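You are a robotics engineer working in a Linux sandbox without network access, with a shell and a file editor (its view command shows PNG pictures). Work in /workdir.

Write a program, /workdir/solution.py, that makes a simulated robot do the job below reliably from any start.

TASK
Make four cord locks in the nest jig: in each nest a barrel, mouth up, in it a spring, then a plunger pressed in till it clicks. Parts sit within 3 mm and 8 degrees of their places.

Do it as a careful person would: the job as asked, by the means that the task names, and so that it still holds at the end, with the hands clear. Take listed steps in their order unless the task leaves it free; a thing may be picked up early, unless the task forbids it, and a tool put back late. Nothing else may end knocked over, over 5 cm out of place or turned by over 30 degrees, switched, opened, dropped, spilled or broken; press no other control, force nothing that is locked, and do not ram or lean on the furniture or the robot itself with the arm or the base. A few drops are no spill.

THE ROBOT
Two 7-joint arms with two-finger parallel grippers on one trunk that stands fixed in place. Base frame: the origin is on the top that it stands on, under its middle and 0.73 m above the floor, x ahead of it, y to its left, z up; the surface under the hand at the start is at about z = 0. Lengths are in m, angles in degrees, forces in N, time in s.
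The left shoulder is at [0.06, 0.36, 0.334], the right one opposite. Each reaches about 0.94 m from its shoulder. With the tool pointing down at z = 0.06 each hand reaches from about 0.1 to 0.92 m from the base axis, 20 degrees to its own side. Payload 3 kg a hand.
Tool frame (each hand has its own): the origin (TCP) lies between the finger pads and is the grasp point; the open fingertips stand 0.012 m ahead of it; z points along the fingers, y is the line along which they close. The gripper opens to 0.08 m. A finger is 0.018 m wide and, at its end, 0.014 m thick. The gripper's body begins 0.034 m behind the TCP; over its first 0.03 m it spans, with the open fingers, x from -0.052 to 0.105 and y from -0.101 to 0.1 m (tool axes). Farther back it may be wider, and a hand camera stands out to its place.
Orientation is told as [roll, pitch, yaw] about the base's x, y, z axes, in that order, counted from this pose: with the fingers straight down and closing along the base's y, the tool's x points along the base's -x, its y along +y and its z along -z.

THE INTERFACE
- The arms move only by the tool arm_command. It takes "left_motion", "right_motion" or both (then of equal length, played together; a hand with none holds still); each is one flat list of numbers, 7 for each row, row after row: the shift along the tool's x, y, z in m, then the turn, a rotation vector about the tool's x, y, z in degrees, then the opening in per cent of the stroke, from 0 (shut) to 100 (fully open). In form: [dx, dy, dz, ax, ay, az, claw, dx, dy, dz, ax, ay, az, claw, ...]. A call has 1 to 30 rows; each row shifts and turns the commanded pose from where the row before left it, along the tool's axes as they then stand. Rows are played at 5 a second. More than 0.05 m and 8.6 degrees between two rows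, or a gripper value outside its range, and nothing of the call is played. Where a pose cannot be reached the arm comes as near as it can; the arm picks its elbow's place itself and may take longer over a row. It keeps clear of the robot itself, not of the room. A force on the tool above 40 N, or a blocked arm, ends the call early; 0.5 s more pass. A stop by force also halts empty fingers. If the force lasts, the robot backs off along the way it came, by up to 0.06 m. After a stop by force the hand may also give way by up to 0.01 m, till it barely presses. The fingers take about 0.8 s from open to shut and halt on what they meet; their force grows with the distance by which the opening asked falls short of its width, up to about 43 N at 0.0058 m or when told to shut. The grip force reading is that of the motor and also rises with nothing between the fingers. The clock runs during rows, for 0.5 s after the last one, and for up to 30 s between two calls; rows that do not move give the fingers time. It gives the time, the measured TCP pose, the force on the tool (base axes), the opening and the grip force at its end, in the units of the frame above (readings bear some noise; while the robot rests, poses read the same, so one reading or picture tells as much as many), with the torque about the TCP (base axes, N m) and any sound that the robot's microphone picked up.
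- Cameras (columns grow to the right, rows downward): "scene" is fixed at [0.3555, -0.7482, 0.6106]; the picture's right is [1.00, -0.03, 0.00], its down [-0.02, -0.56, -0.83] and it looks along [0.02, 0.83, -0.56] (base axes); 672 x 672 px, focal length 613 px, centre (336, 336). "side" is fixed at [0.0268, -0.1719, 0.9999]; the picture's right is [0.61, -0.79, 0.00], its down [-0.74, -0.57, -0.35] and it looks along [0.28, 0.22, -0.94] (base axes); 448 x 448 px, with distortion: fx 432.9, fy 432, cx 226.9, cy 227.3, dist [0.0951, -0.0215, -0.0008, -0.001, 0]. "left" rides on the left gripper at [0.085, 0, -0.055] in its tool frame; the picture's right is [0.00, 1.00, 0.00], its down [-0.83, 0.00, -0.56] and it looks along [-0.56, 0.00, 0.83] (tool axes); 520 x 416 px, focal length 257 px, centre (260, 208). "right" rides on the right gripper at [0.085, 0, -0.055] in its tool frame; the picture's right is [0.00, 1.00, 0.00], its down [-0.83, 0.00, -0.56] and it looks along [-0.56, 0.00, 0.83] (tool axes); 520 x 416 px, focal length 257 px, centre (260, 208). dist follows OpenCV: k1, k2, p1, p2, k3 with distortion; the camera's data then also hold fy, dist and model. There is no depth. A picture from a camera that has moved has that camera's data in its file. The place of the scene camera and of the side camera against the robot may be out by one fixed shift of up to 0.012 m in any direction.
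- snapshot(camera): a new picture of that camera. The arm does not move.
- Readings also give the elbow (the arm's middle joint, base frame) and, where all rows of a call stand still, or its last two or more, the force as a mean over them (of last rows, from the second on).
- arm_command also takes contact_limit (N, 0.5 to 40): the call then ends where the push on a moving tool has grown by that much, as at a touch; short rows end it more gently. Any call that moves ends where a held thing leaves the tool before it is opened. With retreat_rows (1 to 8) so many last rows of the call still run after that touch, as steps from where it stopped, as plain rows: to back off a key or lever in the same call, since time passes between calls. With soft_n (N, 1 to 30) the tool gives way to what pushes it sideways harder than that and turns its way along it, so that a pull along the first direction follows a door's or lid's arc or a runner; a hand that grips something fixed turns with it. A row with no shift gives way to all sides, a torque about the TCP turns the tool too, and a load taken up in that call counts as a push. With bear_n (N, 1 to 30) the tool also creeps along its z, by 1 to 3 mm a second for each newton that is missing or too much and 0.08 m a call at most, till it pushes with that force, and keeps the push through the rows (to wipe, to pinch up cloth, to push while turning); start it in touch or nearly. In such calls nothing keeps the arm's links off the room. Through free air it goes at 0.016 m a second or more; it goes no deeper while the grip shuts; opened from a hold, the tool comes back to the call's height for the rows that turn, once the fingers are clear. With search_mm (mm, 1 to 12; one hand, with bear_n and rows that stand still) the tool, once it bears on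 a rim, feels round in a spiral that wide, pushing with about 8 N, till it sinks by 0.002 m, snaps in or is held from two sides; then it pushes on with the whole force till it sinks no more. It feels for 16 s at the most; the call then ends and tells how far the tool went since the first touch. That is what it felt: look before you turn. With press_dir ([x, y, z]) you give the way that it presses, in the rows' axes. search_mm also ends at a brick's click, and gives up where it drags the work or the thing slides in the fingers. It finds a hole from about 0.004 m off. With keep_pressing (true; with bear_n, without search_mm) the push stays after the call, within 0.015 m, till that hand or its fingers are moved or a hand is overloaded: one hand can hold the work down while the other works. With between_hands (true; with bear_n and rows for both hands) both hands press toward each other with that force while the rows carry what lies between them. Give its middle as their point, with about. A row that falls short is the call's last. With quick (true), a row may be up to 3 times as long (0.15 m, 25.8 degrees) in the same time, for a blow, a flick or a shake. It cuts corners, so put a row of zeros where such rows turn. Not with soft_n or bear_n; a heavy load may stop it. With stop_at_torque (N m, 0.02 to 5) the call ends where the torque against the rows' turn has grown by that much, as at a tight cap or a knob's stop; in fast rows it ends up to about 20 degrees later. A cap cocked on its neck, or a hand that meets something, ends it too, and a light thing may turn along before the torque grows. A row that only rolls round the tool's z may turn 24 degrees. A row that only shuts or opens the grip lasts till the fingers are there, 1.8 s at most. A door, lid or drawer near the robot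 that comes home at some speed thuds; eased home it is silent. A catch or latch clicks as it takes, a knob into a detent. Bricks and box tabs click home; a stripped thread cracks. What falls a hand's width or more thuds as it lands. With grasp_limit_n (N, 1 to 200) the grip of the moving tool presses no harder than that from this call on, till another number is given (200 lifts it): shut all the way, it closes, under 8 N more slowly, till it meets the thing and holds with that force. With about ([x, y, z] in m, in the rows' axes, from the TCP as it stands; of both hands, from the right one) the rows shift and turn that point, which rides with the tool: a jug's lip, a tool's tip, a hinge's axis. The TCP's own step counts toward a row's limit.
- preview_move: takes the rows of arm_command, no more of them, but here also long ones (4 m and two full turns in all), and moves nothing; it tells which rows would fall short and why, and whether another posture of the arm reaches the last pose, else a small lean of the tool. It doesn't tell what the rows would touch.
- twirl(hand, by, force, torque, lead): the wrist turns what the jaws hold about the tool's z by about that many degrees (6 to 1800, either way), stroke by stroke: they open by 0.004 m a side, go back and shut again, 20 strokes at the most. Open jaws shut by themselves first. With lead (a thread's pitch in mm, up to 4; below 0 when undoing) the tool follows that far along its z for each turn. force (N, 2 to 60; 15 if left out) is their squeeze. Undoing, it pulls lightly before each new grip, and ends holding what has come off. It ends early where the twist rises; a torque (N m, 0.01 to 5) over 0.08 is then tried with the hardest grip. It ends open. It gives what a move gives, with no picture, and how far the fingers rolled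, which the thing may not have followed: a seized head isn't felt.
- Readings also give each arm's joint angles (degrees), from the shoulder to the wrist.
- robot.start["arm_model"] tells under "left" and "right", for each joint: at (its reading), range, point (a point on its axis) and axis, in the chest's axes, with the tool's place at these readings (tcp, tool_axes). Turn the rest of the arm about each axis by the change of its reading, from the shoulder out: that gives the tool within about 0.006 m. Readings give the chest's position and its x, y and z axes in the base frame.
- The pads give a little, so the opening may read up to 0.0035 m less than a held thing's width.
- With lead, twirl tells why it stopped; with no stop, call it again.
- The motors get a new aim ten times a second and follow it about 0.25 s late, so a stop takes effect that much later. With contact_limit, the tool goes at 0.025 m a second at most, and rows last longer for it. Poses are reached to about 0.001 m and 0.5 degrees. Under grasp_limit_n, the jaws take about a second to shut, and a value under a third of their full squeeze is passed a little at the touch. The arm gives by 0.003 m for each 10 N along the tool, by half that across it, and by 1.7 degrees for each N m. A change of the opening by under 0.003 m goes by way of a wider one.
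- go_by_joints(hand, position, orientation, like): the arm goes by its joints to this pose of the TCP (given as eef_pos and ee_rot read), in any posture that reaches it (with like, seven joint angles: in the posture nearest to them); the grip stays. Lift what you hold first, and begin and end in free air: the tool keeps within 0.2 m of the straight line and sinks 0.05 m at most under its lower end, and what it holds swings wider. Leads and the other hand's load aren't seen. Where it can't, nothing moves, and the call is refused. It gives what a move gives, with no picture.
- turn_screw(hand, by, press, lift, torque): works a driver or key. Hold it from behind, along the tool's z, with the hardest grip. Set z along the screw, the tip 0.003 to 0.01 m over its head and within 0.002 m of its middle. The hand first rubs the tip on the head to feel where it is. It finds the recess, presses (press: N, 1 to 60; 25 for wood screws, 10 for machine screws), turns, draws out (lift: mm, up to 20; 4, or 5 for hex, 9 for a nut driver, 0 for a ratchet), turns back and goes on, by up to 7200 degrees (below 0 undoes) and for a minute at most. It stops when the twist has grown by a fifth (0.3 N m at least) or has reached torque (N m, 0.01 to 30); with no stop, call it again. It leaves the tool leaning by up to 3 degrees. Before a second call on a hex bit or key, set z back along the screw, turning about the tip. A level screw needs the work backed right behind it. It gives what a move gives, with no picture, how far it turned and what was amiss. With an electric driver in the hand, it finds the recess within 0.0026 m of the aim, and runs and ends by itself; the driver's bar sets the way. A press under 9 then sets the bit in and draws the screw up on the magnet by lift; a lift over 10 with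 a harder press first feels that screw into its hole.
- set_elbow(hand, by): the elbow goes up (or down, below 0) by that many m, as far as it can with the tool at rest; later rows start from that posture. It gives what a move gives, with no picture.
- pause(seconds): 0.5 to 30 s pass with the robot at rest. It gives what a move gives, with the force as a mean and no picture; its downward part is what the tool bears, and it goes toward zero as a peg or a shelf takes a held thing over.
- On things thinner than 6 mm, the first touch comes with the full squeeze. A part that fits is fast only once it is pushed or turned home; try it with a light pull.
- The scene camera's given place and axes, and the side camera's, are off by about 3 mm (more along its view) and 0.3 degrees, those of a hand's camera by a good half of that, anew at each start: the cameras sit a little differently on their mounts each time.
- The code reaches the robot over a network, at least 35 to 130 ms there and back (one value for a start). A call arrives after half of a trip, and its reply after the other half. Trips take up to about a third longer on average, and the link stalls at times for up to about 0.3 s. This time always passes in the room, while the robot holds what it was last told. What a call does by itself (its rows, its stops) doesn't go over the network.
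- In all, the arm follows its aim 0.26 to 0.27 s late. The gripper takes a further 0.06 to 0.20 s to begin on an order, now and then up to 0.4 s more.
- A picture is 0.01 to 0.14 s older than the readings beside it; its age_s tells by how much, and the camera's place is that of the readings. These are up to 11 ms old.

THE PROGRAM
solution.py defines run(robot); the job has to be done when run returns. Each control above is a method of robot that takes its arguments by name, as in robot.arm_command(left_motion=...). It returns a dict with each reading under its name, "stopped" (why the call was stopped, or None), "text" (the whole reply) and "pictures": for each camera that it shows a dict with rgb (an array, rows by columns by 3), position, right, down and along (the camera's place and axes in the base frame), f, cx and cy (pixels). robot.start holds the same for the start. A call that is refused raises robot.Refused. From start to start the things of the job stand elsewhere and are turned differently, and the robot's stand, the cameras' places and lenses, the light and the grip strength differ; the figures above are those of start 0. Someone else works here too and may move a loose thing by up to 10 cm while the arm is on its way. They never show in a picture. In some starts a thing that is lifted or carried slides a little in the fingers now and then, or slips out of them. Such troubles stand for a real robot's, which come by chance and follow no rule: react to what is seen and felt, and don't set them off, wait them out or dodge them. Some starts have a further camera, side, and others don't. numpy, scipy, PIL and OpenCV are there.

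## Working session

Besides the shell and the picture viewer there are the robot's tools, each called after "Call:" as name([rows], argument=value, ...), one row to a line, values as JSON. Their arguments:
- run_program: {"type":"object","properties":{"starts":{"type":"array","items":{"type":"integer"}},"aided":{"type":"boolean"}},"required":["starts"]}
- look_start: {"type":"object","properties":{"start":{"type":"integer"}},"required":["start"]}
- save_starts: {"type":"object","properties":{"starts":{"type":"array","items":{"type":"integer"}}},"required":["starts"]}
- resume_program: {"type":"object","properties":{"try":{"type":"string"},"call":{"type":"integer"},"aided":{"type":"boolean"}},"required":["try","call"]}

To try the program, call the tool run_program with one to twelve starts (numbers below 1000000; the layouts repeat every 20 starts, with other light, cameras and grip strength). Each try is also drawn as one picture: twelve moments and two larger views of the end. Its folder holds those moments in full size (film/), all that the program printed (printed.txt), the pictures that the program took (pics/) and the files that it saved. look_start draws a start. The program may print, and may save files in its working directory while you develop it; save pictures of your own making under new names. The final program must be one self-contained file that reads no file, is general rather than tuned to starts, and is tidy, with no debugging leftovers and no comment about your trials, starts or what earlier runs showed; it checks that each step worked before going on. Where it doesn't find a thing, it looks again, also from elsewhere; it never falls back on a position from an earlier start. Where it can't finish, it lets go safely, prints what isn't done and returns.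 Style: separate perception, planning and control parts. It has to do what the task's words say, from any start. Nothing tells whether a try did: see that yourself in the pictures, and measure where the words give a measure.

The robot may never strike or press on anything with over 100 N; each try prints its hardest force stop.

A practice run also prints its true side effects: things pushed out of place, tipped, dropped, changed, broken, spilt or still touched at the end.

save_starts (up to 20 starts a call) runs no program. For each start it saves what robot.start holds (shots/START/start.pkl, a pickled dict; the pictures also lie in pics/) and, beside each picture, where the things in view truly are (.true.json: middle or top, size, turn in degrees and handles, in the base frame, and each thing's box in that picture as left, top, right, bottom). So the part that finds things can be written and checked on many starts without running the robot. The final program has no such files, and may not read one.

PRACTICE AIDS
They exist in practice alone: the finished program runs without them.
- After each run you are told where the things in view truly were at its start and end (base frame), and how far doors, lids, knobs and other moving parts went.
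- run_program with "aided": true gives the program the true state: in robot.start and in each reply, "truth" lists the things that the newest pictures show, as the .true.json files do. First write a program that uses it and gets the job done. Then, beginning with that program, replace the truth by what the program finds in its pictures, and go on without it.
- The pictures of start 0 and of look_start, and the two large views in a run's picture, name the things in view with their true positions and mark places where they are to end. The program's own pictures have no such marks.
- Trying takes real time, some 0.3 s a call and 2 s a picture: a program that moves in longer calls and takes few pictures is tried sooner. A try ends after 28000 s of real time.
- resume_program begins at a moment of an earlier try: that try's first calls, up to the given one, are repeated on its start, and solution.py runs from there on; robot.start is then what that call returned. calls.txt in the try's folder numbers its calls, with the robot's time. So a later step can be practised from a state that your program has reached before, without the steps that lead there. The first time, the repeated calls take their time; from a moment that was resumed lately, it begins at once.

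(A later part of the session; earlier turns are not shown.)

```bash
cd /workdir && cat src/14_close.py src/20_kin.py src/21_space.py
```

```text
# ---- Close looks ----------------------------------------------------------------------

ASSEMBLY = (BARREL, SPRING, PLUNGER)
SEATS = {BARREL: NEST_FLOOR, SPRING: 0.0105, PLUNGER: 0.024}
BARREL_TOP = NEST_FLOOR + BARREL.height
# A nest's stage is the number of parts in it, and one more once the plunger has clicked.
UNPRESSED, FINISHED = 3, 4
SURE_QUALITY = {BARREL: 1.0, SPRING: 0.27, PLUNGER: 0.8, THUMB_NUT: 0.5}


def seated(shape, nest):
    return Part.standing(shape, np.r_[nest[:2], SEATS[shape]])


@dataclass
class Scene:
    """All that is known of the bench."""
    ground: Ground
    clutter: np.ndarray
    loose: list
    stages: list

    @property
    def nests(self):
        return self.ground.jig.nests()

    def parts(self, but=None):
        fitted = [seated(shape, nest) for nest, stage in zip(self.nests, self.stages)
                  for shape in ASSEMBLY[:stage]]
        return [part for part in self.loose if part is not but] + fitted


def identify(views, guess, scene):
    """The kind, place and attitude of the part that close views show near a guess."""
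    matcher = Matcher(views, guess.centre, scene.ground, scene.parts(but=guess))
    centre = matcher.place(guess, 0.012).centre
    if guess.shape is SPRING:
        rests = [matcher.best([SPRING], SPRING_AXES, centre)]
    else:
        rests = [matcher.best([BARREL, PLUNGER], RESTING_AXES, centre),
                 matcher.best([THUMB_NUT], [UP], centre)]
    rest = matcher.place(max(rests, key=lambda part: part.score), 0.002)
    if abs(rest.axis[2]) < 0.5:
        rest = matcher.refine(rest)
    free = matcher.refine(matcher.best([rest.shape], [rest.axis] + SLANTED_AXES, rest.centre, 0.004))
    return free if free.score > 1.1 * rest.score and angle_between(free.axis, rest.axis) > 18 else rest


def relocate(views, part, scene):
    return Matcher(views, part.centre, scene.ground, scene.parts(but=part)).place(part, 0.005)


def count_in_nest(view, nest, load=None):
    """How many parts a view shows in a nest; None if it has no good sight of it."""
    barrel, spring, plunger = (seated(shape, nest) for shape in ASSEMBLY)
    top = barrel.at(BARREL.height)
    outline = view.stencil([barrel.centre + 0.9 * (barrel.points - barrel.centre)])
    hidden = ~view.clear | view.stencil(load.carried_by(view.tool).hulls if load else [], grow=4)
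    if (angle_between(unit(view.eye.p - top), UP) > 44 or view.pixel_size(top) > 0.001
            or sample(~hidden, view.project(barrel.points[None])).min() < 1 or hidden[outline].any()):
        return None
    grey, mouth = view.grey, view.stencil([top + 0.8 * BORE_RADIUS * RING])
    body = grey[outline & ~view.stencil([top + BORE_RADIUS * RING], grow=1)]
    steel = np.percentile(sample(grey, view.project(nest + 0.021 * RING[None])), 75)
    if np.percentile(body, 75) > 0.43 * steel:
        return 0
    if np.percentile(grey[mouth], 10) > 0.65 * np.median(body):
        patch = Patch(view, plunger.centre, view.clear, [nest])
        return 3 if patch.outline_quality(plunger) > 0.45 else 0
    return 2 if grey[mouth & view.stencil(spring.hulls)].mean() > 0.36 * np.median(body) else 1


def count_by_vote(views, nest):
    counts = [count for view in views if (count := count_in_nest(view, nest)) is not None]
    return max(counts, key=counts.count, default=None)


def barrel_is_upright(views, nest, ground):
    matcher = Matcher(views, seated(BARREL, nest).centre, ground)
    return matcher.best([BARREL], RESTING_AXES + SLANTED_AXES, reach=0.002).tilt == 0


def sag(views, load):
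    """How far a held part seems to have slid down in the fingers, seen against several backgrounds."""
    view = views[-1]
    part = load.carried_by(view.tool)
    patches = [Patch(replace(view, picture={**view.picture, "rgb": other.picture["rgb"]}),
                     part.centre, view.clear) for other in views]
    patch = patches[-1]
    if load.shape is SPRING:
        lines = np.min([other.thin_lines for other in patches], 0)
        usual = np.median(lines[sample(view.stencil(part.hulls), patch.pixels) > 0]) + 1e-3
        terms = [(np.clip(2 * lines / usual - 1, -1, 0.7) * patch.usable, np.max(patch.covers(part), 0))]
    else:
        terms = zip(np.mean([other.edges for other in patches], 0), drawn_edges(patch.covers(part)))
    drops = np.linspace(-0.007, 0.007, 57)
    pixels = view.project(part.centre - drops[None, :, None] * UP) - patch.corner
    return drops[sample(correlate(terms), pixels).argmax()]


# ======================================================================================
# Planning
# ======================================================================================

# Balls that cover the right arm when all its joints read zero: the joint that carries the ball,
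# the joint from whose point it is measured, its offset and its radius. The left arm mirrors it.
LINK_BALLS = [
    (0, 0, (0, 0, -0.17), 0.06), (0, 0, (0, -0.01, -0.11), 0.06), (0, 0, (0, -0.045, -0.05), 0.06),
    (0, 0, (0, -0.075, 0), 0.06), (1, 1, (0, 0, 0), 0.06), (1, 1, (0, 0.075, 0), 0.06),
    (1, 1, (0, 0.045, 0.055), 0.06), (1, 1, (0, 0.01, 0.115), 0.06), (1, 1, (0, 0, 0.17), 0.06),
    (2, 2, (0, 0, -0.09), 0.06), (2, 2, (0.035, 0.03, -0.045), 0.06), (2, 3, (0, 0.058, 0), 0.058),
    (3, 3, (0, 0, 0), 0.055), (3, 3, (0, -0.058, 0), 0.058), (3, 3, (-0.045, -0.03, 0.04), 0.06),
    (3, 4, (0, 0, -0.29), 0.06), (4, 4, (0, 0, -0.225), 0.06), (4, 4, (0, 0.035, -0.18), 0.055),
    (4, 4, (0, 0.072, -0.13), 0.042), (4, 4, (0, 0.085, -0.085), 0.04),
    (4, 4, (0, 0.085, -0.04), 0.043), (4, 4, (0, 0.078, 0), 0.055), (4, 4, (0, 0.035, 0), 0.055),
    (5, 5, (0, 0, 0), 0.052), (5, 5, (-0.045, 0, 0), 0.052), (5, 6, (0, 0, -0.145), 0.055),
    (5, 6, (0, 0, -0.107), 0.048), (5, 6, (0, 0, -0.075), 0.047), (6, 6, (0, 0, -0.045), 0.047)]
BALL_RADII = np.array([ball[3] for ball in LINK_BALLS])
FIRST_UPPER_ARM_BALL = 7
FIRST_ELBOW_BALL = 11


def cross_matrix(v):
    return np.array([[0, -v[2], v[1]], [v[2], 0, -v[0]], [-v[1], v[0], 0]])


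class Kinematics:
    """Forward and inverse kinematics of one arm, for many postures at once."""

    def __init__(self, model, chest):
        self.low, self.high = np.radians(model["range"]).T
        self.points = chest.outward(model["point"])
        self.axes = unit(np.array(model["axis"])) @ chest.R.T
        self.tool = Pose(chest.outward(model["tcp"]), chest.R @ np.array(model["tool_axes"]).T)
        points, axes, p, R = self.chain(-np.radians([model["at"]]))
        self.points, self.axes, self.tool = points[0], axes[0], Pose(p[0], R[0])
        self.side = np.sign(self.points[0, 1])

    def link_frames(self, q):
        R, t = np.tile(np.eye(3), (len(q), 1, 1)), np.zeros((len(q), 3))
        turns, shifts = [], []
        for point, axis, angle in zip(self.points, self.axes, q.T[:, :, None, None]):
            K = cross_matrix(axis)
            turn = np.eye(3) + np.sin(angle) * K + (1 - np.cos(angle)) * (K @ K)
            t = t + np.einsum("nij,nj->ni", R, point - turn @ point)
            R = R @ turn
            turns.append(R)
            shifts.append(t)
        return np.stack(turns, 1), np.stack(shifts, 1)

    def chain(self, q):
        """The joints' points and axes, and the tool's position and axes."""
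        R, t = self.link_frames(q)
        points = np.einsum("nkij,kj->nki", R, self.points) + t
        axes = np.einsum("nkij,kj->nki", R, self.axes)
        return points, axes, R[:, -1] @ self.tool.p + t[:, -1], R[:, -1] @ self.tool.R

    def balls(self, q):
        R, t = self.link_frames(q)
        links = [ball[0] for ball in LINK_BALLS]
        mirror = np.array([1, -self.side, 1])
        centres = np.array([self.points[joint] + mirror * offset for _, joint, offset, _ in LINK_BALLS])
        return np.einsum("nkij,kj->nki", R[:, links], centres) + t[:, links]

    def strain(self, q):
        """Cost of a posture, and its gradient: low with the elbow up and no joint near its end."""
        zone = np.radians(25)
        near_end = (np.maximum(q - self.high + zone, 0) - np.maximum(self.low + zone - q, 0)) / zone
        weights = np.array([0.0, 0.0, 0.5, 0.0, 0.05, 0.0, 0.0])
        cost = (2 * near_end ** 2 + weights * q ** 2).sum(-1)
        return cost, 4 * near_end / zone + 2 * weights * q

    def solve(self, poses, seeds, relax=True):
        """Postures that reach the poses, and whether each does.

        With relax, the spare joint is used to ease the posture; without, it stays near its seed.
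        """
        aim_p, aim_R = np.array([a.p for a in poses]), np.array([a.R for a in poses])
        q = np.array(np.broadcast_to(seeds, (len(poses), 7)))
        spare = np.radians(4)
        rounds = 50 if relax else 10
        for left in range(rounds, -1, -1):
            points, axes, p, R = self.chain(q)
            twist = Rotation.from_matrix(aim_R @ R.transpose(0, 2, 1)).as_rotvec()
            error = np.hstack([aim_p - p, 0.25 * twist])
            if not left:
                return q, np.linalg.norm(error, axis=1) < 0.001
            Jt = np.concatenate([np.cross(axes, p[:, None] - points), 0.25 * axes], 2)
            J = Jt.transpose(0, 2, 1)
            ease = np.clip(-0.1 * self.strain(q)[1], -0.1, 0.1) * (relax and left > 6)
            rest = error[..., None] - J @ ease[..., None]
            step = ease + (Jt @ np.linalg.solve(J @ Jt + 1e-4 * np.eye(6), rest))[..., 0]
            step /= np.maximum(1, np.abs(step).max(1, keepdims=True) / 0.35)
            q = np.clip(q + step, self.low + spare, self.high - spare)

    def natural(self, poses):
        """Elbow-up postures that reach the poses, and whether each does."""
        seeds = np.tile(np.radians([0.0, 10, 0, 120, 0, 50, 0]), (len(poses), 1))
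        sense = self.axes[0, 2]
        for seed, pose in zip(seeds, poses):
            wrist = pose.outward([0, 0, -0.2]) - self.points[0]
            bearing = np.arctan2(wrist[1], wrist[0])
            yaw = np.arctan2(-pose.R[0, 1], pose.R[1, 1])
            middle = (self.low[6] + self.high[6]) / 2
            seed[0] = sense * bearing
            seed[6] = (sense * (bearing - yaw) - middle + np.pi) % (2 * np.pi) - np.pi + middle
        return self.solve(poses, seeds)


# ---- Free space -----------------------------------------------------------------------

def skin(corners, step):
    """Points on the faces of a block with eight corners."""
    block = corners.reshape(2, 2, 2, 3)
    for axis in range(3):
        first, last = np.moveaxis(block, axis, 0)
        count = int(np.linalg.norm(last - first, axis=-1).max() / step) + 2
        block = np.linspace(first, last, count, axis=axis)
    outer = np.ones(block.shape[:3], bool)
    outer[1:-1, 1:-1, 1:-1] = False
    return block[outer]


def finger_points(opening):
    return np.vstack([skin(hull, 0.005 if hull[:, 2].max() > 0 else 0.01)
                      for hull in finger_hulls(opening)])


HAND_CAMERA_SLANT = 34
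HAND_CAMERA = Pose(np.array([0.085, 0.0, -0.055]),
                   Rotation.from_euler("y", -HAND_CAMERA_SLANT, degrees=True).as_matrix())
# The gripper's body, its flange, the block on its side, the last link with its two lugs,
# and the camera with its stalk.
HAND_POINTS = np.vstack([skin(corners, 0.016) for corners in (
    box_corners((-0.02, 0.02), (-0.102, 0.102), (-0.1, -0.034)),
    box_corners((-0.032, 0.032), (-0.04, 0.04), (-0.103, -0.075)),
    box_corners((-0.052, -0.037), (-0.016, 0.016), (-0.08, -0.045)),
    box_corners((-0.044, 0.044), (-0.035, 0.035), (-0.13, -0.103)),
    box_corners((-0.028, 0.028), (-0.09, 0.09), (-0.145, -0.103)),
    box_corners((0.035, 0.08), (-0.004, 0.004), (-0.095, -0.07)),
    HAND_CAMERA.outward(box_corners((-0.012, 0.012), (-0.012, 0.012), (-0.024, 0))))])
LOAD_POINTS = skin(box_corners((-0.012, 0.012), (-0.012, 0.012), (0.012, 0.024)), 0.013)


@dataclass(frozen=True, eq=False)
class Block:
    """A box grown sideways by a radius; a cylinder if the box has no width."""
    frame: Pose
    half_size: tuple
    radius: float

    @staticmethod
    def around(part):
        return Block(part.frame, (0, 0, part.shape.height / 2), part.shape.radius)

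    def gaps(self, points):
        x, y, z = np.moveaxis(np.maximum(np.abs(self.frame.inward(points)) - self.half_size, 0), -1, 0)
        return np.hypot(np.maximum(np.hypot(x, y) - self.radius, 0), z)


# The robot's trunk: its foot, its neck, the bracket that juts out, and the pole.
TRUNK = [Block(Pose(np.array(centre), np.eye(3)), half_size, radius) for centre, half_size, radius in (
    ((0, 0, 0), (0, 0, 0.045), 0.052), ((0, 0, 0), (0, 0, 0.105), 0.04),
    ((-0.016, 0, 0.1125), (0.094, 0.025, 0.01), 0.0), ((-0.045, 0, 0.5), (0.05, 0, 0.4), 0.02))]


class Space:
    """Distances from the things that stay put: clutter, fixtures, the back wall and the trunk."""
    LEVELS = np.float32([TRAY_FLOOR, NEST_FLOOR, FLAT_TOP, JIG_TOP, *np.arange(0.025, TALLEST, 0.01)])

    def __init__(self, ground, clutter, trim=0.0):
        """The clutter's outline errs outward; in tight places, trim takes that much off it."""
        trimmed = cv2.erode(clutter, disc(trim / CELL))
        heights = np.maximum(ground.heights, np.where(footprint(0.075 * RING), 0, trimmed))
        self.reaches = np.dstack([distance_to(heights > below + 1e-4) * CELL
                                  for below in (0, *self.LEVELS[:-1])])
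        open_rows = np.flatnonzero((clutter < TALLEST / 2).mean(1) > 0.1)
        self.wall = BENCH_X[0] + CELL * open_rows.max()

    def gaps(self, points):
        sideways = np.maximum(self.reaches[cells_of(points)] - np.float32(CELL / 2), 0)
        above = np.maximum(np.float32(points[..., 2:]) - self.LEVELS, 0)
        clutter = np.sqrt((sideways ** 2 + above ** 2).min(-1))
        return np.min([clutter, self.wall - points[..., 0], *(b.gaps(points) for b in TRUNK)], 0)


def ball_gaps(points, centres, radii):
    """The distance from each set of points to the nearest of its set of balls."""
    squares = ((points ** 2).sum(-1)[..., None] + (centres ** 2).sum(-1)[..., None, :]
               - 2 * points @ np.swapaxes(centres, -1, -2))
    return (np.sqrt(np.maximum(squares, 0)) - radii).min(-1)
```

```bash
cd /workdir && cat src/22_plan.py src/23_grasp.py src/24_task.py
```

```text
# ---- Postures and routes --------------------------------------------------------------

HOVER = 0.092
# Where a slide toward a pose may begin: the height, and how far back along a leaning tool.
HOVERS = ((HOVER, 0.0), (HOVER, 0.07), (HOVER, 0.14), (0.17, 0.0), (0.32, 0.0))
FINGER_GAP, HAND_GAP, ARM_GAP, SWING_GAP = 0.001, 0.004, 0.008, 0.012
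VIEW_DISTANCES = (0.155, 0.21, 0.3)
JOINT_WEIGHTS = np.array([1.0, 1.0, 0.7, 0.7, 0.4, 0.4, 0.25])


@dataclass(frozen=True, eq=False)
class Stance:
    """A pose of the tool, with the posture in which the arm takes it."""
    pose: Pose
    posture: np.ndarray


@dataclass(frozen=True, eq=False)
class Reach:
    """A pose of the tool, the stance in free air from which it is reached, and what it costs."""
    pose: Pose
    hover: Stance
    cost: float


def joint_travel(a, b):
    return np.linalg.norm((a - b) * JOINT_WEIGHTS, axis=-1)


def own_side_stance(kinematics, x, y, z, yaw, lean):
    """A stance high over the bench; y counts toward the arm's own side."""
    pose = Pose.leaning([x, y * kinematics.side, z], yaw, lean)
    return Stance(pose, kinematics.natural([pose])[0][0])


def park_stance(kinematics):
    return own_side_stance(kinematics, 0.42, 0.52, 0.36, 0, 0)


def survey_stances(kinematics):
    """A round of stances from which an arm's camera sees its half of the bench from all sides."""
    return [own_side_stance(kinematics, *place) for place in (
        (0.54, 0.44, 0.34, 180, 10), (0.54, 0.26, 0.34, 180, 10), (0.54, 0.08, 0.34, 180, 10),
        (0.46, 0.08, 0.32, 0, 20), (0.28, 0.02, 0.23, 0, 30), (0.26, 0.17, 0.23, 0, 30),
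        (0.46, 0.26, 0.32, 0, 20), (0.34, 0.36, 0.30, 0, 25), (0.46, 0.44, 0.32, 0, 20))]


class Navigator:
    """Finds postures and routes for one arm while the other is parked."""

    def __init__(self, kinematics, parked, space, parts, shunned=()):
        self.kinematics, self.space, self.parts, self.shunned = kinematics, space, parts, shunned
        park = park_stance(parked)
        self.parked_balls = np.vstack([parked.balls(park.posture[None])[0],
                                       park.pose.outward([0, 0, -0.07])])
        self.parked_radii = np.r_[BALL_RADII, 0.115] + 0.015

    def margins(self, points, gap, scale, skip):
        """How far beyond a gap each set of points stays from everything, and a cost of nearness."""
        gaps, low = self.space.gaps(points), points[..., 2] < 0.08
        gaps[~low] = np.minimum(gaps[~low], ball_gaps(points[~low], self.parked_balls, self.parked_radii))
        parts = [Block.around(part).gaps(points[low]) for part in self.parts if part is not skip]
        gaps[low] = np.min([gaps[low], *parts], 0)
        nearness = np.log1p(np.exp((gap - gaps) / scale).sum(1))
        return (np.minimum(gaps, points[..., 2]) - gap).min(1), 0.3 * nearness

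    def hand_margins(self, p, R, tips, skip=None):
        tips, hand = (points @ R.transpose(0, 2, 1) + p[:, None] for points in (tips, HAND_POINTS))
        least, cost = zip(self.margins(tips, FINGER_GAP, 0.004, skip),
                          self.margins(hand, HAND_GAP, 0.008, skip))
        return np.minimum(*least), sum(cost)

    def arm_margins(self, p, R, postures):
        balls, hand = self.kinematics.balls(postures), HAND_POINTS[::5] @ R.transpose(0, 2, 1) + p[:, None]
        own = ball_gaps(hand, balls[:, :FIRST_ELBOW_BALL], BALL_RADII[:FIRST_ELBOW_BALL]).min(1)
        least, cost = self.margins(balls[:, FIRST_UPPER_ARM_BALL:],
                                   BALL_RADII[FIRST_UPPER_ARM_BALL:] + ARM_GAP, 0.012, None)
        return np.minimum(least, own - 2 * ARM_GAP), cost

    def distrust(self, pose):
        """1 for each time that this pose went wrong, less for poses near it."""
        return sum(np.exp(-np.sum((pose.p - other.p) ** 2) / 0.03 ** 2 - 2 * np.sum((pose.R - other.R) ** 2))
                   for other in self.shunned)

    def reaches(self, poses, opening, skip=None):
        """Those of the poses that the tool can slide to, each from its nearest hover in free air."""
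        tips = finger_points(opening)
        p, R = np.reshape([a.p for a in poses], (-1, 3)), np.reshape([a.R for a in poses], (-1, 3, 3))
        least, cost = self.hand_margins(p, R, tips, skip)
        p, R, cost = p[least >= 0], R[least >= 0], cost[least >= 0]
        if not len(p):
            return []
        poses = list(map(Pose, p, R))
        down, wanting = self.kinematics.natural(poses)
        least, nearness = self.arm_margins(p, R, down)
        wanting &= least >= 0
        across = np.maximum(-p[:, 1] * self.kinematics.side - 0.05, 0)
        cost += nearness + self.kinematics.strain(down)[0] + 6 * across
        found = []
        for height, back in HOVERS:
            if not wanting.any():
                break
            ways = np.maximum(height - p[:, 2:], 0) * UP - back * R[:, :, 2] * [1, 1, 0]
            hovers = list(map(Pose, p + ways, R))
            up, good = self.kinematics.solve(hovers, down, relax=False)
            good &= wanting
            for share in np.linspace(1, 0, int(height / 0.025), endpoint=False):
                at = (p + share * ways)[good], R[good]
                least = np.minimum(self.hand_margins(*at, tips, skip)[0],
                                   self.arm_margins(*at, (down + share * (up - down))[good])[0])
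                good[good] = least >= (0.006 if share == 1 else 0)
            found += [Reach(poses[i], Stance(hovers[i], up[i]), cost[i] + 3 * (height - HOVER + back))
                      for i in np.flatnonzero(good)]
            wanting &= ~good
        doubts = [self.distrust(reach.pose) + self.distrust(reach.hover.pose) for reach in found]
        return [replace(reach, cost=reach.cost + 8 * doubt) for reach, doubt in zip(found, doubts) if doubt < 0.9]

    def swing_margins(self, postures, opening):
        _, _, p, R = self.kinematics.chain(postures)
        tips = np.vstack([finger_points(opening)[::3], LOAD_POINTS])
        return np.minimum(self.hand_margins(p, R, tips)[0], self.arm_margins(p, R, postures)[0])

    def can_swing(self, start, end, opening):
        """Whether the straight line between two postures keeps clear of everything."""
        count = int(joint_travel(start.posture, end.posture) / 0.04) + 3
        postures = np.linspace(start.posture, end.posture, count)
        p = self.kinematics.chain(postures)[2]
        if (np.linalg.norm(p - np.linspace(p[0], p[-1], count), axis=1).max() > 0.17
                or p[:, 2].min() < min(p[0, 2], p[-1, 2]) - 0.035):
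            return False
        least = self.swing_margins(postures, opening)
        needed = [least[k] - 0.003 + 0.03 * joint_travel(postures, postures[k]) for k in (0, -1)]
        return bool((least >= np.minimum(np.min(needed, 0), SWING_GAP)).all())

    def route(self, start, end, opening):
        """The stances of the shortest clear way, its end included; None if there is none."""
        if self.can_swing(start, end, opening):
            return [end]
        halfway = (start.posture + end.posture) / 2
        _, _, p, R = self.kinematics.chain(halfway[None])
        middle = own_side_stance(self.kinematics, 0.33, 0.05, 0.35, 0, 0)
        poses, seeds = zip(*(
            (Pose(np.r_[s.pose.p[:2] + share * (middle.pose.p - s.pose.p)[:2], max(z, s.pose.p[2])], s.pose.R),
             s.posture)
            for s in (start, Stance(Pose(p[0], R[0]), halfway), end)
            for z, share in ((0.13, 0), (0.22, 0), (0.35, 0), (0.1, 0.3), (0.15, 0.7))))
        postures, good = self.kinematics.solve(poses, np.array(seeds))
        good &= self.swing_margins(postures, opening) > 0.006
        stops = [Stance(poses[i], postures[i]) for i in np.flatnonzero(good)]
        stops += [middle, park_stance(self.kinematics), end]
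        ways = [(0.0, [start])]
        while ways:
            ways.sort(key=lambda way: -way[0] - joint_travel(way[1][-1].posture, end.posture))
            length, way = ways.pop()
            last = way[-1]
            if last is start or (last in stops and self.can_swing(way[-2], last, opening)):
                if last is end:
                    return way[1:]
                stops = [stop for stop in stops if stop is not last]
                ways += [(length + 0.1 + joint_travel(last.posture, stop.posture), way + [stop])
                         for stop in stops]
        return None

    def viewpoints(self, spot, posture, count, slant, taken=(), distances=VIEW_DISTANCES):
        """Reaches from which the camera sees a spot from different sides, at about that slant."""
        options = []
        for distance, lean in sorted(itertools.product(distances, (20, 0, -20)),
                                     key=lambda option: view_cost(*option, slant)):
            aimed_at = HAND_CAMERA.outward(distance * UP)
            poses = [Pose.leaning(spot, yaw, lean) for yaw in range(0, 360, 20)]
            poses = [pose.shifted(-pose.R @ aimed_at) for pose in poses]
            poses = [pose for pose in poses if self.sees(pose.outward(HAND_CAMERA.p), spot)]
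            options += [replace(reach, cost=reach.cost + view_cost(distance, lean, slant))
                        for reach in self.reaches(poses, 0.04)]
            chosen = spread_out(options, spot, posture, count, taken)
            if len(chosen) == count:
                break
        return chosen

    def sees(self, eye, spot):
        return self.space.gaps(np.linspace(eye, spot + 0.02 * unit(eye - spot), 30)).min() > 0.004


def view_cost(distance, lean, slant):
    return 15 * (distance - VIEW_DISTANCES[0]) + abs(HAND_CAMERA_SLANT - lean - slant) / 30


def spread_out(options, spot, posture, count, taken):
    """The cheapest viewpoints, count at most, whose bearings differ from each other's and the taken."""
    def bearing(eye):
        return unit((eye - spot)[:2])

    chosen, eyes = [], list(taken)
    while len(chosen) < count:
        options = [reach for reach in options if all(
            angle_between(bearing(reach.pose.outward(HAND_CAMERA.p)), bearing(eye)) > 55 for eye in eyes)]
        if not options:
            break
        chosen.append(min(options, key=lambda r: r.cost + 0.3 * joint_travel(r.hover.posture, posture)))
        posture = chosen[-1].hover.posture
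        eyes.append(chosen[-1].pose.outward(HAND_CAMERA.p))
    return chosen


# ---- Grips, and where to put things ---------------------------------------------------

GRIP_HEIGHTS = {BARREL: 0.011, SPRING: 0.0105, PLUNGER: 0.014}
PAD_DEPTH = 0.0035
JAW_PLAY = 0.008
LEANS = (0, 15, -15, 28, -24, 38, -29, 44, 49, -33, 54)
FINE_LEANS = (*LEANS, 3, -3, 6, -6, 10, -10, 21, -20, 34, -27)
PAD_PLACES = (0.0, 0.003, -0.003, 0.0055, -0.0055, 0.007, -0.007)


@dataclass(frozen=True, eq=False)
class Goal:
    """A point to put a part on, a level that the fingers must stay over, and the longest fall."""
    spot: np.ndarray
    rim: float
    fall: float
    nest: int | None = None


def nest_goal(scene, nest, shape):
    rim, fall = {BARREL: (JIG_TOP, 0.006), SPRING: (BARREL_TOP, 0.018),
                 PLUNGER: (BARREL_TOP, 0.0)}[shape]
    return Goal(seated(shape, scene.nests[nest]).at(0), rim, fall, nest)


def bench_goals(space, parts, near):
    """A few free places on the bench, with much room round them."""
    taken = np.any([footprint(part.points) for part in parts] + [footprint(0.12 * RING)], 0)
    room = np.minimum(space.reaches[..., 0], distance_to(taken) * CELL)
    grid = bench_grid(0.0).astype(float)
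    worth = (np.minimum(room, 0.11) + 0.3 * np.minimum(space.reaches[..., 8], 0.15)
             - 0.06 * np.linalg.norm(grid - near, axis=2))
    worth[(room < 0.035) | (np.abs(grid[..., 0] - 0.34) > 0.2) | (np.abs(grid[..., 1]) > 0.42)] = -1
    goals = []
    while len(goals) < 3 and worth.max() > -1:
        spot = grid[np.unravel_index(worth.argmax(), worth.shape)]
        goals.append(Goal(spot, 0.0, 0.004))
        worth[np.linalg.norm(grid - spot, axis=2) < 0.15] = -1
    return goals


@dataclass(frozen=True)
class Grip:
    """The point of a part's axis that the pads take, its place across them, and the tool's angles."""
    height: float
    width: float
    pad_x: float
    lean: float
    yaws: tuple

    def poses(self, part):
        poses = [Pose.leaning(part.at(self.height), yaw, self.lean) for yaw in self.yaws]
        return [pose.shifted(-pose.R @ [self.pad_x, 0, FINGER_TIP - PAD_DEPTH]) for pose in poses]


@dataclass(frozen=True, eq=False)
class Transfer:
    """A plan to take a part and put it down; held is the part in the tool's frame."""
    grip: Grip
    pick: Reach
    put: Reach
    held: Part
    goal: Goal
    cost: float


def grip_options(part, tilts, fine):
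    """Grips that let a part be put down at one of the tilts: (cost, grip, lean at putting down)."""
    heading = np.degrees(np.arctan2(part.axis[1], part.axis[0]))
    across = GRIP_HEIGHTS[part.shape] - 0.001 * (part.tilt > 135), 2 * part.shape.radius
    if abs(part.axis[2]) > 0.999:
        yaws = tuple(range(0, 360, 5 if fine else 15))
        ways = [(*across, sense, yaws) for sense in ((1, -1) if part.tilt else (1,))]
    else:
        ways = [(*across, sense, (heading + 90 - 90 * sense,)) for sense in (1, -1)]
    if abs(part.tilt - 90) < 15 and tilts == [part.tilt]:
        ways.append((part.shape.height / 2, part.shape.height, 0, (heading + 90, heading - 90)))
    options = []
    for (height, width, sense, yaws), tilt, lean, pad_x in itertools.product(
            ways, tilts, FINE_LEANS if fine else LEANS, PAD_PLACES):
        put_lean = lean - sense * (part.tilt - tilt)
        cost = (abs(lean) / 50 + abs(put_lean) / 50 + (pad_x / 0.005) ** 2
                + abs(tilt - tilts[0]) / 6 + (sense == 0))
        if min(LEANS) <= put_lean <= max(LEANS):
            options.append((cost, Grip(height, width, pad_x, lean, yaws), put_lean))
    return sorted(options, key=lambda option: option[0])


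def put_poses(held, lean, goal, opening):
    """The tool's poses at which a held part can be let go onto a goal, and how far it then falls."""
    level = Pose.leaning(np.zeros(3), 0, lean)
    lowest, tips = (level.outward(x)[:, 2].min() for x in (held.points, finger_points(opening)))
    fall = max(goal.rim + 1.1 * FINGER_GAP - tips - (goal.spot[2] - lowest), 0)
    poses = [Pose.leaning(goal.spot + (fall - lowest) * UP, yaw, lean) for yaw in range(0, 360, 15)]
    return [pose.shifted(-pose.R @ held.centre * [1, 1, 0]) for pose in poses], fall


def plan_transfer(navigator, posture, part, goals, tilts, fine=False):
    """The cheapest way for an arm to bring a part to one of the goals; None if it has none."""
    @cache
    def picks(grip):
        opening = grip.width + JAW_PLAY
        poses = grip.poses(part)
        if poses[0].outward(finger_points(opening))[:, 2].min() < FINGER_GAP:
            return []
        return navigator.reaches(poses, opening, skip=part)

    def cheapest(cost, grip, lean, goal):
        held = part.seen_from(picks(grip)[0].pose)
        poses, fall = put_poses(held, lean, goal, grip.width + JAW_PLAY)
        puts = navigator.reaches(poses, grip.width + JAW_PLAY, part) if fall <= goal.fall else []
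        cost += fall / (goal.fall + 0.001)
        return min((Transfer(grip, pick, put, held, goal, cost + pick.cost + put.cost
                             + 0.1 * joint_travel(posture, pick.hover.posture)
                             + 0.3 * joint_travel(pick.hover.posture, put.hover.posture))
                    for pick in picks(grip) for put in puts), key=lambda plan: plan.cost, default=None)

    plans = (cheapest(*option, goal) for option in grip_options(part, tilts, fine)
             if picks(option[1]) for goal in goals)
    return min(itertools.islice(filter(None, plans), 12 if fine else 5),
               key=lambda plan: plan.cost, default=None)


# ---- The order of work, and the choice of arm -----------------------------------------

TRIMS = (0.0, 0.004, 0.008)
STANDING_TILTS, LYING_TILTS = [0, 5, 9, 13], [96, 103, 110]


class Planner:
    """Decides what is done next and how. Its methods give None where they find no way."""

    def __init__(self, scene, arms):
        self.scene, self.arms = scene, arms
        self.space = cache(lambda trim: Space(scene.ground, scene.clutter, trim))

    def navigator(self, arm, trim=0.0):
        other, = (other for other in self.arms if other is not arm)
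        return Navigator(arm.kinematics, other.kinematics, self.space(trim), self.scene.parts(), arm.shunned)

    def part_in_the_way(self):
        return next((part for part in self.scene.loose if part.shape in ASSEMBLY and any(
            apart(part.centre, nest) < 0.02 and stage == 0
            for nest, stage in zip(self.scene.nests, self.scene.stages))), None)

    def likeliest(self, shape, trouble_spots):
        """The loose part that looks most like a shape; those that gave trouble come later."""
        def promise(part):
            return part.quality * 0.85 ** sum(apart(part.centre, spot) < 0.015 for spot in trouble_spots)

        return max((part for part in self.scene.loose if part.shape is shape), key=promise, default=None)

    def route(self, arm, end):
        park = park_stance(arm.kinematics)
        for trim, stances in itertools.product(TRIMS, ([arm.stance, end], [arm.stance, park, end])):
            navigator = self.navigator(arm, trim)
            legs = [navigator.route(a, b, arm.width) for a, b in zip(stances, stances[1:])]
            if all(legs):
                return sum(legs, [])
        return None

    def viewpoints(self, arms, spot, count, slant, taken, distances):
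        """The arm that sees a spot best, with its viewpoints."""
        eyes = [view.eye.p for view in taken]
        options = [(arm, self.navigator(arm).viewpoints(spot, arm.posture, count, slant, eyes, distances))
                   for arm in arms]
        return min(options, key=lambda o: sum(reach.cost - 20 for reach in o[1]) + 1.5 * o[0].parked)

    def transfer(self, part, nest):
        """An arm and its plan to bring a part into a nest, or else a step nearer to that.

        A part that doesn't stand upright is turned and put on the bench first; so is one that can
        only be taken in a way in which it can't be fitted. With no nest, the bench is the aim.
        """
        bench = bench_goals(self.space(0.0), self.scene.parts(but=part), part.centre)
        if nest is not None and part.tilt == 0:
            aim = [nest_goal(self.scene, nest, part.shape)], [0]
        else:
            aim = bench, STANDING_TILTS if part.tilt < 115 else LYING_TILTS
        for trim, (goals, tilts) in itertools.product(TRIMS, (aim, (bench, [part.tilt]))):
            options = [(arm, plan) for arm in self.arms if (plan := plan_transfer(
                self.navigator(arm, trim), arm.posture, part, goals, tilts, fine=trim > 0))]
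            if options:
                return min(options, key=lambda o: o[1].cost + 0.6 * o[0].parked)
        return None

    def way_to_bench(self, arm):
        """A reach and a goal at which an arm can put its load down as it now hangs."""
        lean, opening = arm.aim.roll_pitch_yaw()[1], arm.width + JAW_PLAY
        options = [(reach, goal) for goal in bench_goals(self.space(0.0), self.scene.parts(), arm.aim.p)
                   for reach in self.navigator(arm).reaches(put_poses(arm.load, lean, goal, opening)[0], opening)]
        options.sort(key=lambda o: o[0].cost + 0.3 * joint_travel(arm.posture, o[0].hover.posture))
        return next((o for o in options[:8] if self.route(arm, o[0].hover)), None)

    def fingertip_press(self, nest):
        """An arm and its reach to just over a plunger's cap, with shut fingers."""
        spot = seated(PLUNGER, self.scene.nests[nest]).at(PLUNGER.height + FINGER_TIP + 0.005)
        poses = [Pose.leaning(spot, yaw, 0) for yaw in range(0, 360, 15)]
        return min(((arm, reach) for arm in self.arms for reach in self.navigator(arm).reaches(poses, 0.0)),
                   key=lambda o: o[1].cost + 0.6 * o[0].parked, default=None)
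```

```bash
cd /workdir && cat src/30_arm.py src/31_job.py
```

```text
# ======================================================================================
# Control
# ======================================================================================

class Setback(Exception):
    """A step did not work out; it is tried again in another way."""


class Surprise(Setback):
    """Things are not as they were last seen; the job goes on after a new survey."""


class Arm:
    """One arm with its gripper and camera: sends the commands and keeps the readings.

    aim is the commanded pose, stance the last one taken in free air, and load the part held,
    in the tool's frame. shunned lists the poses that went wrong lately.
    """

    def __init__(self, robot, side):
        self.robot, self.side = robot, side
        chest = Pose(np.array(robot.start["chest position"]), np.array(robot.start["chest axes"]).T)
        self.kinematics = Kinematics(robot.start["arm_model"][side], chest)
        self.camera = Camera()
        self.load, self.shunned, self.parked, self.heard_click = None, [], False, False
        self._read(robot.start)
        self._stay()
        self.opening = min(self.width, STROKE)

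    @property
    def pose(self):
        return self.reading.shifted(self.camera.error[0])

    def _read(self, reply):
        self.reading = Pose.from_reading(reply[f"{self.side}_eef_pos"], reply[f"{self.side}_ee_rot"])
        self.posture = np.radians(reply[f"{self.side}_joint angles"])
        self.width = reply[f"{self.side}_gripper_width"]
        self.heard_click |= bool(re.search(r"^heard.*(snap|click)", reply["text"], re.MULTILINE))

    def _stay(self):
        self.aim = self.pose
        self.stance = Stance(self.pose, self.posture)

    def _send(self, control, **arguments):
        try:
            reply = control(**arguments)
        except self.robot.Refused as refusal:
            raise Setback(f"a move was refused ({refusal})") from None
        self._read(reply)
        return reply

    def _play(self, rows, **options):
        motion = [float(x) for row in rows for x in (*row, 100 * self.opening / STROKE)]
        return self._send(self.robot.arm_command, **{f"{self.side}_motion": motion}, **options)

    def _check(self, reply):
        if self.load and (self.width < 0.005 or "left the tool" in (reply["stopped"] or "")):
            lost, self.load = self.load, None
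            raise Surprise(f"the {lost.shape.name} slipped out of the fingers")
        if reply["stopped"]:
            raise Setback(f"a move ended early ({reply['stopped']})")
        if "out of reach" in reply["text"]:
            raise Setback("a pose was out of reach")

    def swing(self, stance):
        """Goes to a stance by the joints."""
        reply = self._send(self.robot.go_by_joints, hand=self.side,
                           position=(stance.pose.p - self.camera.error[0]).tolist(),
                           orientation=stance.pose.roll_pitch_yaw().tolist(),
                           like=np.degrees(stance.posture).tolist())
        self.aim, self.stance = stance.pose, stance
        if reply["stopped"]:
            self._stay()
        self._check(reply)

    def slide(self, pose, step=0.02, touch=None):
        """Goes to a pose in a straight line; tells whether a touch of that force ended the move."""
        start, shift = self.aim, pose.p - self.aim.p
        turn = Rotation.from_matrix(start.R.T @ pose.R).as_rotvec()
        count = max(np.linalg.norm(shift) / step, np.degrees(np.linalg.norm(turn)) / 8)
        count = int(np.clip(np.ceil(count), 1, 30))
        axes = [start.R @ Rotation.from_rotvec(turn * i / count).as_matrix() for i in range(count)]
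        rows = [[*(shift @ R / count), *np.degrees(turn / count)] for R in axes]
        reply = self._play(rows, **({"contact_limit": touch} if touch else {}))
        if touch and "as much as was asked" in (reply["stopped"] or ""):
            done = (self.pose.p - start.p) @ shift / max(shift @ shift, 1e-12)
            self.aim = Pose(start.p + np.clip(done, 0, 1) * shift, pose.R)
            return True
        self.aim = self.pose if reply["stopped"] or "out of reach" in reply["text"] else pose
        self._check(reply)
        return False

    def settle(self, pose, tolerance):
        """Nudges the tool until it reads the given position."""
        for _ in range(6):
            miss = pose.p - self.pose.p
            if np.linalg.norm(miss) > 0.008:
                raise Setback("the hand did not get where it should")
            if np.linalg.norm(miss) < tolerance:
                break
            self.slide(self.aim.shifted(0.75 * miss))

    def retreat(self):
        """Slides back into free air."""
        if np.linalg.norm(self.stance.pose.p - self.aim.p) > 0.001:
            self.slide(self.stance.pose, 0.012)

    def grip(self, opening, squeeze=None):
        self.opening = min(opening, STROKE)
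        self._play([np.zeros(6)], **({"grasp_limit_n": squeeze} if squeeze else {}))

    def let_go(self):
        self.load = None
        self.grip(self.width + JAW_PLAY)

    def look(self, low_things=()):
        picture = self.robot.snapshot(camera=self.side)["pictures"][self.side]
        return View(picture, self.camera, self.reading, self.width, low_things)


SQUEEZES = {BARREL: 20, SPRING: 9, PLUNGER: 30}
HARMLESS_SAG = {BARREL: 0.004, SPRING: 0.0026, PLUNGER: 0.0021}
PRESSES = (8, 18)
MOST_SURVEYS, MOST_STEPS = 10, 60
SEARCH_SPOTS = box_corners((0.18, 0.4), (-0.33, -0.11, 0.11, 0.33), (0.0,))


class Job:
    """Carries the job out, one arm at a time, and checks each step."""

    def __init__(self, robot):
        self.arms = [Arm(robot, side) for side in ("right", "left")]
        self.scene = self.planner = None
        self.stages = [0] * len(NEST_OFFSETS)
        self.trouble_spots = []
        self.surveys = self.vain_surveys = self.regrips = 0

    # ---- Moving and looking ----

    def travel(self, arm, stance):
        for other in self.arms:
            if other is not arm:
                self.park(other)
        try:
            route = self.planner.route(arm, stance) if self.planner else [stance]
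            if not route:
                raise Setback("there is no clear way")
            arm.parked = False
            for stop in route:
                arm.swing(stop)
        except Setback:
            arm.shunned.append(stance.pose)
            raise

    def park(self, arm):
        if not arm.parked:
            self.travel(arm, park_stance(arm.kinematics))
            arm.parked = True

    def look(self, arm):
        return arm.look(self.scene.ground.hulls)

    def look_at(self, spot, count, slant, arms=None, taken=(), distances=VIEW_DISTANCES):
        arm, reaches = self.planner.viewpoints(arms or self.arms, spot, count, slant, taken, distances)
        views = []
        for reach in reaches:
            self.travel(arm, reach.hover)
            views.append(self.look(arm))
        return views

    def adopt(self, ground, views, loose):
        """Makes these findings the ones to plan with."""
        self.scene = Scene(ground, None, loose, self.stages)
        self.scene.clutter = carve_heights(views, self.scene.parts())
        self.planner = Planner(self.scene, self.arms)

    def overview(self):
        views = []
        for arm in self.arms:
            self.park(arm)
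        for arm in self.arms:
            arm.grip(0.04)
            arm.parked = False
            for stance in survey_stances(arm.kinematics):
                arm.swing(stance)
                views.append(arm.look())
            arm.swing(park_stance(arm.kinematics))
            arm.parked = True
            learn_bench_colour(arm.camera, views)
        return views

    def survey(self):
        """Finds the jig, what is in it, the loose parts and the clutter."""
        self.surveys += 1
        self.vain_surveys += 1
        views = self.overview()
        jig = find_jig(views)
        if jig is None:
            raise Surprise("the jig was not found")
        ground = Ground(jig, find_flats(views))
        self.adopt(ground, [replace(view, low_things=ground.hulls) for view in views], [])
        close = [view for arm in self.arms[::-1] for view in self.look_at(jig.nests().mean(0), 4, 14, [arm])]
        jig, misfit = calibrate(close, jig)
        if misfit > 0.4:
            raise Surprise("the jig does not look as it should from near")
        if self.vain_surveys > 1:
            slant = (34, 14, 54)[self.vain_surveys % 3]
            views += [view for spot in sorted(SEARCH_SPOTS, key=lambda spot: spot[1])
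                      for view in self.look_at(spot, 2, slant, distances=VIEW_DISTANCES[1:])]
        ground = Ground(jig, find_flats(views))
        views, close = ([replace(view, low_things=ground.hulls) for view in some] for some in (views, close))
        self.take_stock(close, ground)
        fitted = Scene(ground, None, [], self.stages).parts()
        self.adopt(ground, views + close, find_parts(views + close, ground, fitted))

    def take_stock(self, views, ground):
        """Brings the nests' stages in line with what the views show."""
        for index, nest in enumerate(ground.jig.nests()):
            count, stage = count_by_vote(views, nest), self.stages[index]
            if count not in (None, min(stage, UNPRESSED)) and (stage or barrel_is_upright(views, nest, ground)):
                self.stages[index] = count

    def examine(self, guess):
        """Looks at a part from near; gives its place and attitude, and the views."""
        views = self.look_at(guess.centre, 2, 34)
        if not views:
            raise Setback(f"the {guess.shape.name} cannot be looked at from near")
        part = identify(views, guess, self.scene)
        if part.tilt or part.shape is not guess.shape or part.quality < SURE_QUALITY[part.shape]:
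            views += self.look_at(part.centre, 2, 54, taken=views)
            part = identify(views, guess, self.scene)
        if part.quality < SURE_QUALITY[part.shape]:
            raise Surprise(f"the {guess.shape.name} is not where it was seen")
        self.scene.loose[self.scene.loose.index(guess)] = part
        return part, views

    def confirm(self, arm, nest, stage):
        """Checks that a nest shows the parts of a stage, if need be from further sides."""
        spot, count = self.scene.nests[nest], min(stage, UNPRESSED)
        if (count_in_nest(self.look(arm), spot) != count
                and count_by_vote(self.look_at(spot + 0.01 * UP, 3, 26), spot) != count):
            raise Surprise(f"the {ASSEMBLY[count - 1].name} does not sit in its place")
        self.stages[nest] = stage
        self.vain_surveys = self.regrips = 0
        for each in self.arms:
            each.shunned.clear()

    # ---- Handling parts ----

    def approach(self, arm, pose, reach):
        if arm.slide(pose, 0.01, touch=5):
            arm.shunned.append(reach.pose)
            raise Surprise("the hand touched something on its way")

    def pick_up(self, arm, plan, part, views):
        arm.grip(plan.grip.width + JAW_PLAY)
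        self.travel(arm, plan.pick.hover)
        way = unit(plan.pick.hover.pose.p - plan.pick.pose.p)
        views = [view for view in views if view.camera is arm.camera]
        for short in (None, 0.03):
            if short:
                self.approach(arm, plan.pick.pose.shifted(short * way), plan.pick)
            view = self.look(arm)
            seen = relocate([view], part, self.scene)
            if not short:
                views.append(view)
                if not seen.convincing or apart(seen.centre, part.centre) > 0.004:
                    raise Surprise(f"the {part.shape.name} is no longer where it was")
        seen = relocate(views, part, self.scene)
        pose = plan.pick.pose.shifted((seen.centre - part.centre) * [1, 1, 0])
        self.approach(arm, pose.shifted(0.001 * way), plan.pick)
        arm.settle(pose, 0.001)
        arm.grip(0.0, SQUEEZES[part.shape])
        if not -0.004 < arm.width - plan.grip.width < 0.0015:
            arm.shunned.append(plan.pick.pose)
            arm.grip(max(arm.width, plan.grip.width) + JAW_PLAY)
            raise Surprise(f"the fingers did not close on the {part.shape.name}")
        load = seen.seen_from(arm.pose)
        arm.load = replace(load, centre=load.centre * [1, 0, 1])
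        self.scene.loose.remove(part)
        arm.retreat()

    def line_up(self, arm, reach, goal):
        """Brings the load to just over a goal; gives the way that is left, and the load's sag."""
        self.travel(arm, reach.hover)
        views = [self.look(arm)]
        if goal.nest is not None and not self.regrips and count_in_nest(
                views[0], self.scene.nests[goal.nest], arm.load) not in (None, self.stages[goal.nest]):
            self.regrips += 1
            raise Surprise("the nest does not look as it was left")
        load = arm.load.carried_by(reach.pose)
        rise = max(goal.rim - load.points[:, 2].min(), 0) + 0.005
        over = reach.pose.shifted(np.r_[(goal.spot - load.centre)[:2], rise])
        arm.slide(over.shifted(0.001 * UP), 0.012)
        arm.settle(over, 0.0008)
        return rise, sag(views + [self.look(arm)], arm.load)

    def put_on_bench(self, arm, reach, goal):
        rise, slid = self.line_up(arm, reach, goal)
        if arm.slide(arm.aim.shifted((np.clip(slid, -0.001, 0.004) - rise) * UP), 0.003, touch=3):
            arm.slide(arm.aim.shifted(0.001 * UP))
        self.scene.loose.append(arm.load.carried_by(arm.pose))
        arm.let_go()
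        arm.retreat()

    def fit(self, arm, reach, goal):
        """Puts the load into its nest, and presses it home if it is a plunger."""
        shape = arm.load.shape
        rise, slid = self.line_up(arm, reach, goal)
        if abs(slid) > HARMLESS_SAG[shape] and self.regrips < 2:
            self.regrips += 1
            raise Setback(f"the {shape.name} has slid in the fingers")
        arm.heard_click = False
        touched = arm.slide(arm.aim.shifted(-rise * UP), touch=3)
        if touched and not arm.heard_click and arm.pose.p[2] - reach.pose.p[2] > 0.003 + max(slid, 0):
            arm.shunned.append(reach.pose)
            raise Surprise(f"the {shape.name} did not go in")
        if shape is PLUNGER:
            self.press(arm, 0.006)
        arm.let_go()
        arm.retreat()
        self.confirm(arm, goal.nest, self.stages[goal.nest] + 1 + (shape is PLUNGER and arm.heard_click))

    def press(self, arm, depth):
        """Presses down, first lightly and then harder, until a click is heard."""
        for force in PRESSES:
            if not arm.heard_click:
                arm.slide(arm.aim.shifted(-depth * UP), 0.002, touch=force)

    def press_with_fingertips(self, nest):
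        arm, reach = self.planner.fingertip_press(nest) or self.no_way("press the plunger")
        arm.grip(0.0, SQUEEZES[PLUNGER])
        self.travel(arm, reach.hover)
        arm.heard_click = False
        arm.slide(reach.pose, 0.01, touch=3)
        self.press(arm, 0.012)
        if not arm.heard_click:
            raise Surprise("the plunger did not click")
        arm.retreat()
        self.confirm(arm, nest, FINISHED)

    def handle(self, guess, nest):
        """Brings a part into a nest, or one step nearer to it."""
        self.trouble_spots.append(guess.centre)
        part, views = self.examine(guess)
        if part.shape is guess.shape:
            arm, plan = self.planner.transfer(part, nest) or self.no_way(f"take the {part.shape.name}")
            self.pick_up(arm, plan, part, views)
            put = self.put_on_bench if plan.goal.nest is None else self.fit
            put(arm, plan.put, plan.goal)
        self.trouble_spots.pop()

    def no_way(self, deed):
        for arm in self.arms:
            arm.shunned.clear()
        raise Surprise(f"no way was found to {deed}")

    # ---- The job as a whole ----

    def step(self):
        """Does the next thing: all barrels, then all springs, then the plungers. False if none is left."""
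        if stray := self.planner.part_in_the_way():
            self.handle(stray, None)
            return True
        for stage, nest in sorted((stage, nest) for nest, stage in enumerate(self.stages) if stage < FINISHED):
            if stage == UNPRESSED:
                self.press_with_fingertips(nest)
                return True
            if part := self.planner.likeliest(ASSEMBLY[stage], self.trouble_spots):
                self.handle(part, nest)
                return True
            if self.vain_surveys < 3:
                raise Surprise(f"a {ASSEMBLY[stage].name} is missing")
        return self.final_look()

    def final_look(self):
        """Tells whether the nests turn out to need more work."""
        before = list(self.stages)
        self.take_stock(self.look_at(self.scene.nests.mean(0), 3, 14), self.scene.ground)
        return self.stages != before

    def free_hand(self, arm):
        """Gets a hand out into free air, and anything that it holds safely down."""
        for _ in range(3):
            with suppress(Setback):
                arm.retreat()
                if arm.load and (way := self.planner.way_to_bench(arm)):
                    self.put_on_bench(arm, *way)
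                if not arm.load:
                    return
        with suppress(Setback):
            if arm.load:
                arm.slide(arm.aim.shifted(-arm.aim.p[2] * UP), 0.003, touch=3)
            arm.let_go()
            arm.retreat()

    def work(self):
        stale = True
        for _ in range(MOST_STEPS):
            try:
                if stale and self.surveys == MOST_SURVEYS:
                    return
                if stale:
                    self.survey()
                    stale = False
                if not self.step():
                    return
            except Setback as setback:
                print(f"Setback: {setback}.")
                stale |= isinstance(setback, Surprise)
                for arm in self.arms:
                    self.free_hand(arm)

    def run(self):
        for arm in self.arms:
            with suppress(Setback):
                arm.slide(arm.aim.shifted(max(0, 0.33 - arm.aim.p[2]) * UP))
                arm.slide(park_stance(arm.kinematics).pose, step=0.045)
            with suppress(Setback):
                arm.swing(park_stance(arm.kinematics))
            arm.parked = True
        self.work()
        for arm in self.arms:
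            with suppress(Setback):
                self.park(arm)
        lacks = ("no barrel", "no spring", "no plunger", "a plunger that has not clicked")
        undone = [f"nest {nest + 1} has {lacks[stage]}" for nest, stage in enumerate(self.stages)
                  if stage < FINISHED]
        print("Not done: " + "; ".join(undone) + "." if undone else "All four cord locks are made.")


def run(robot):
    Job(robot).run()
```

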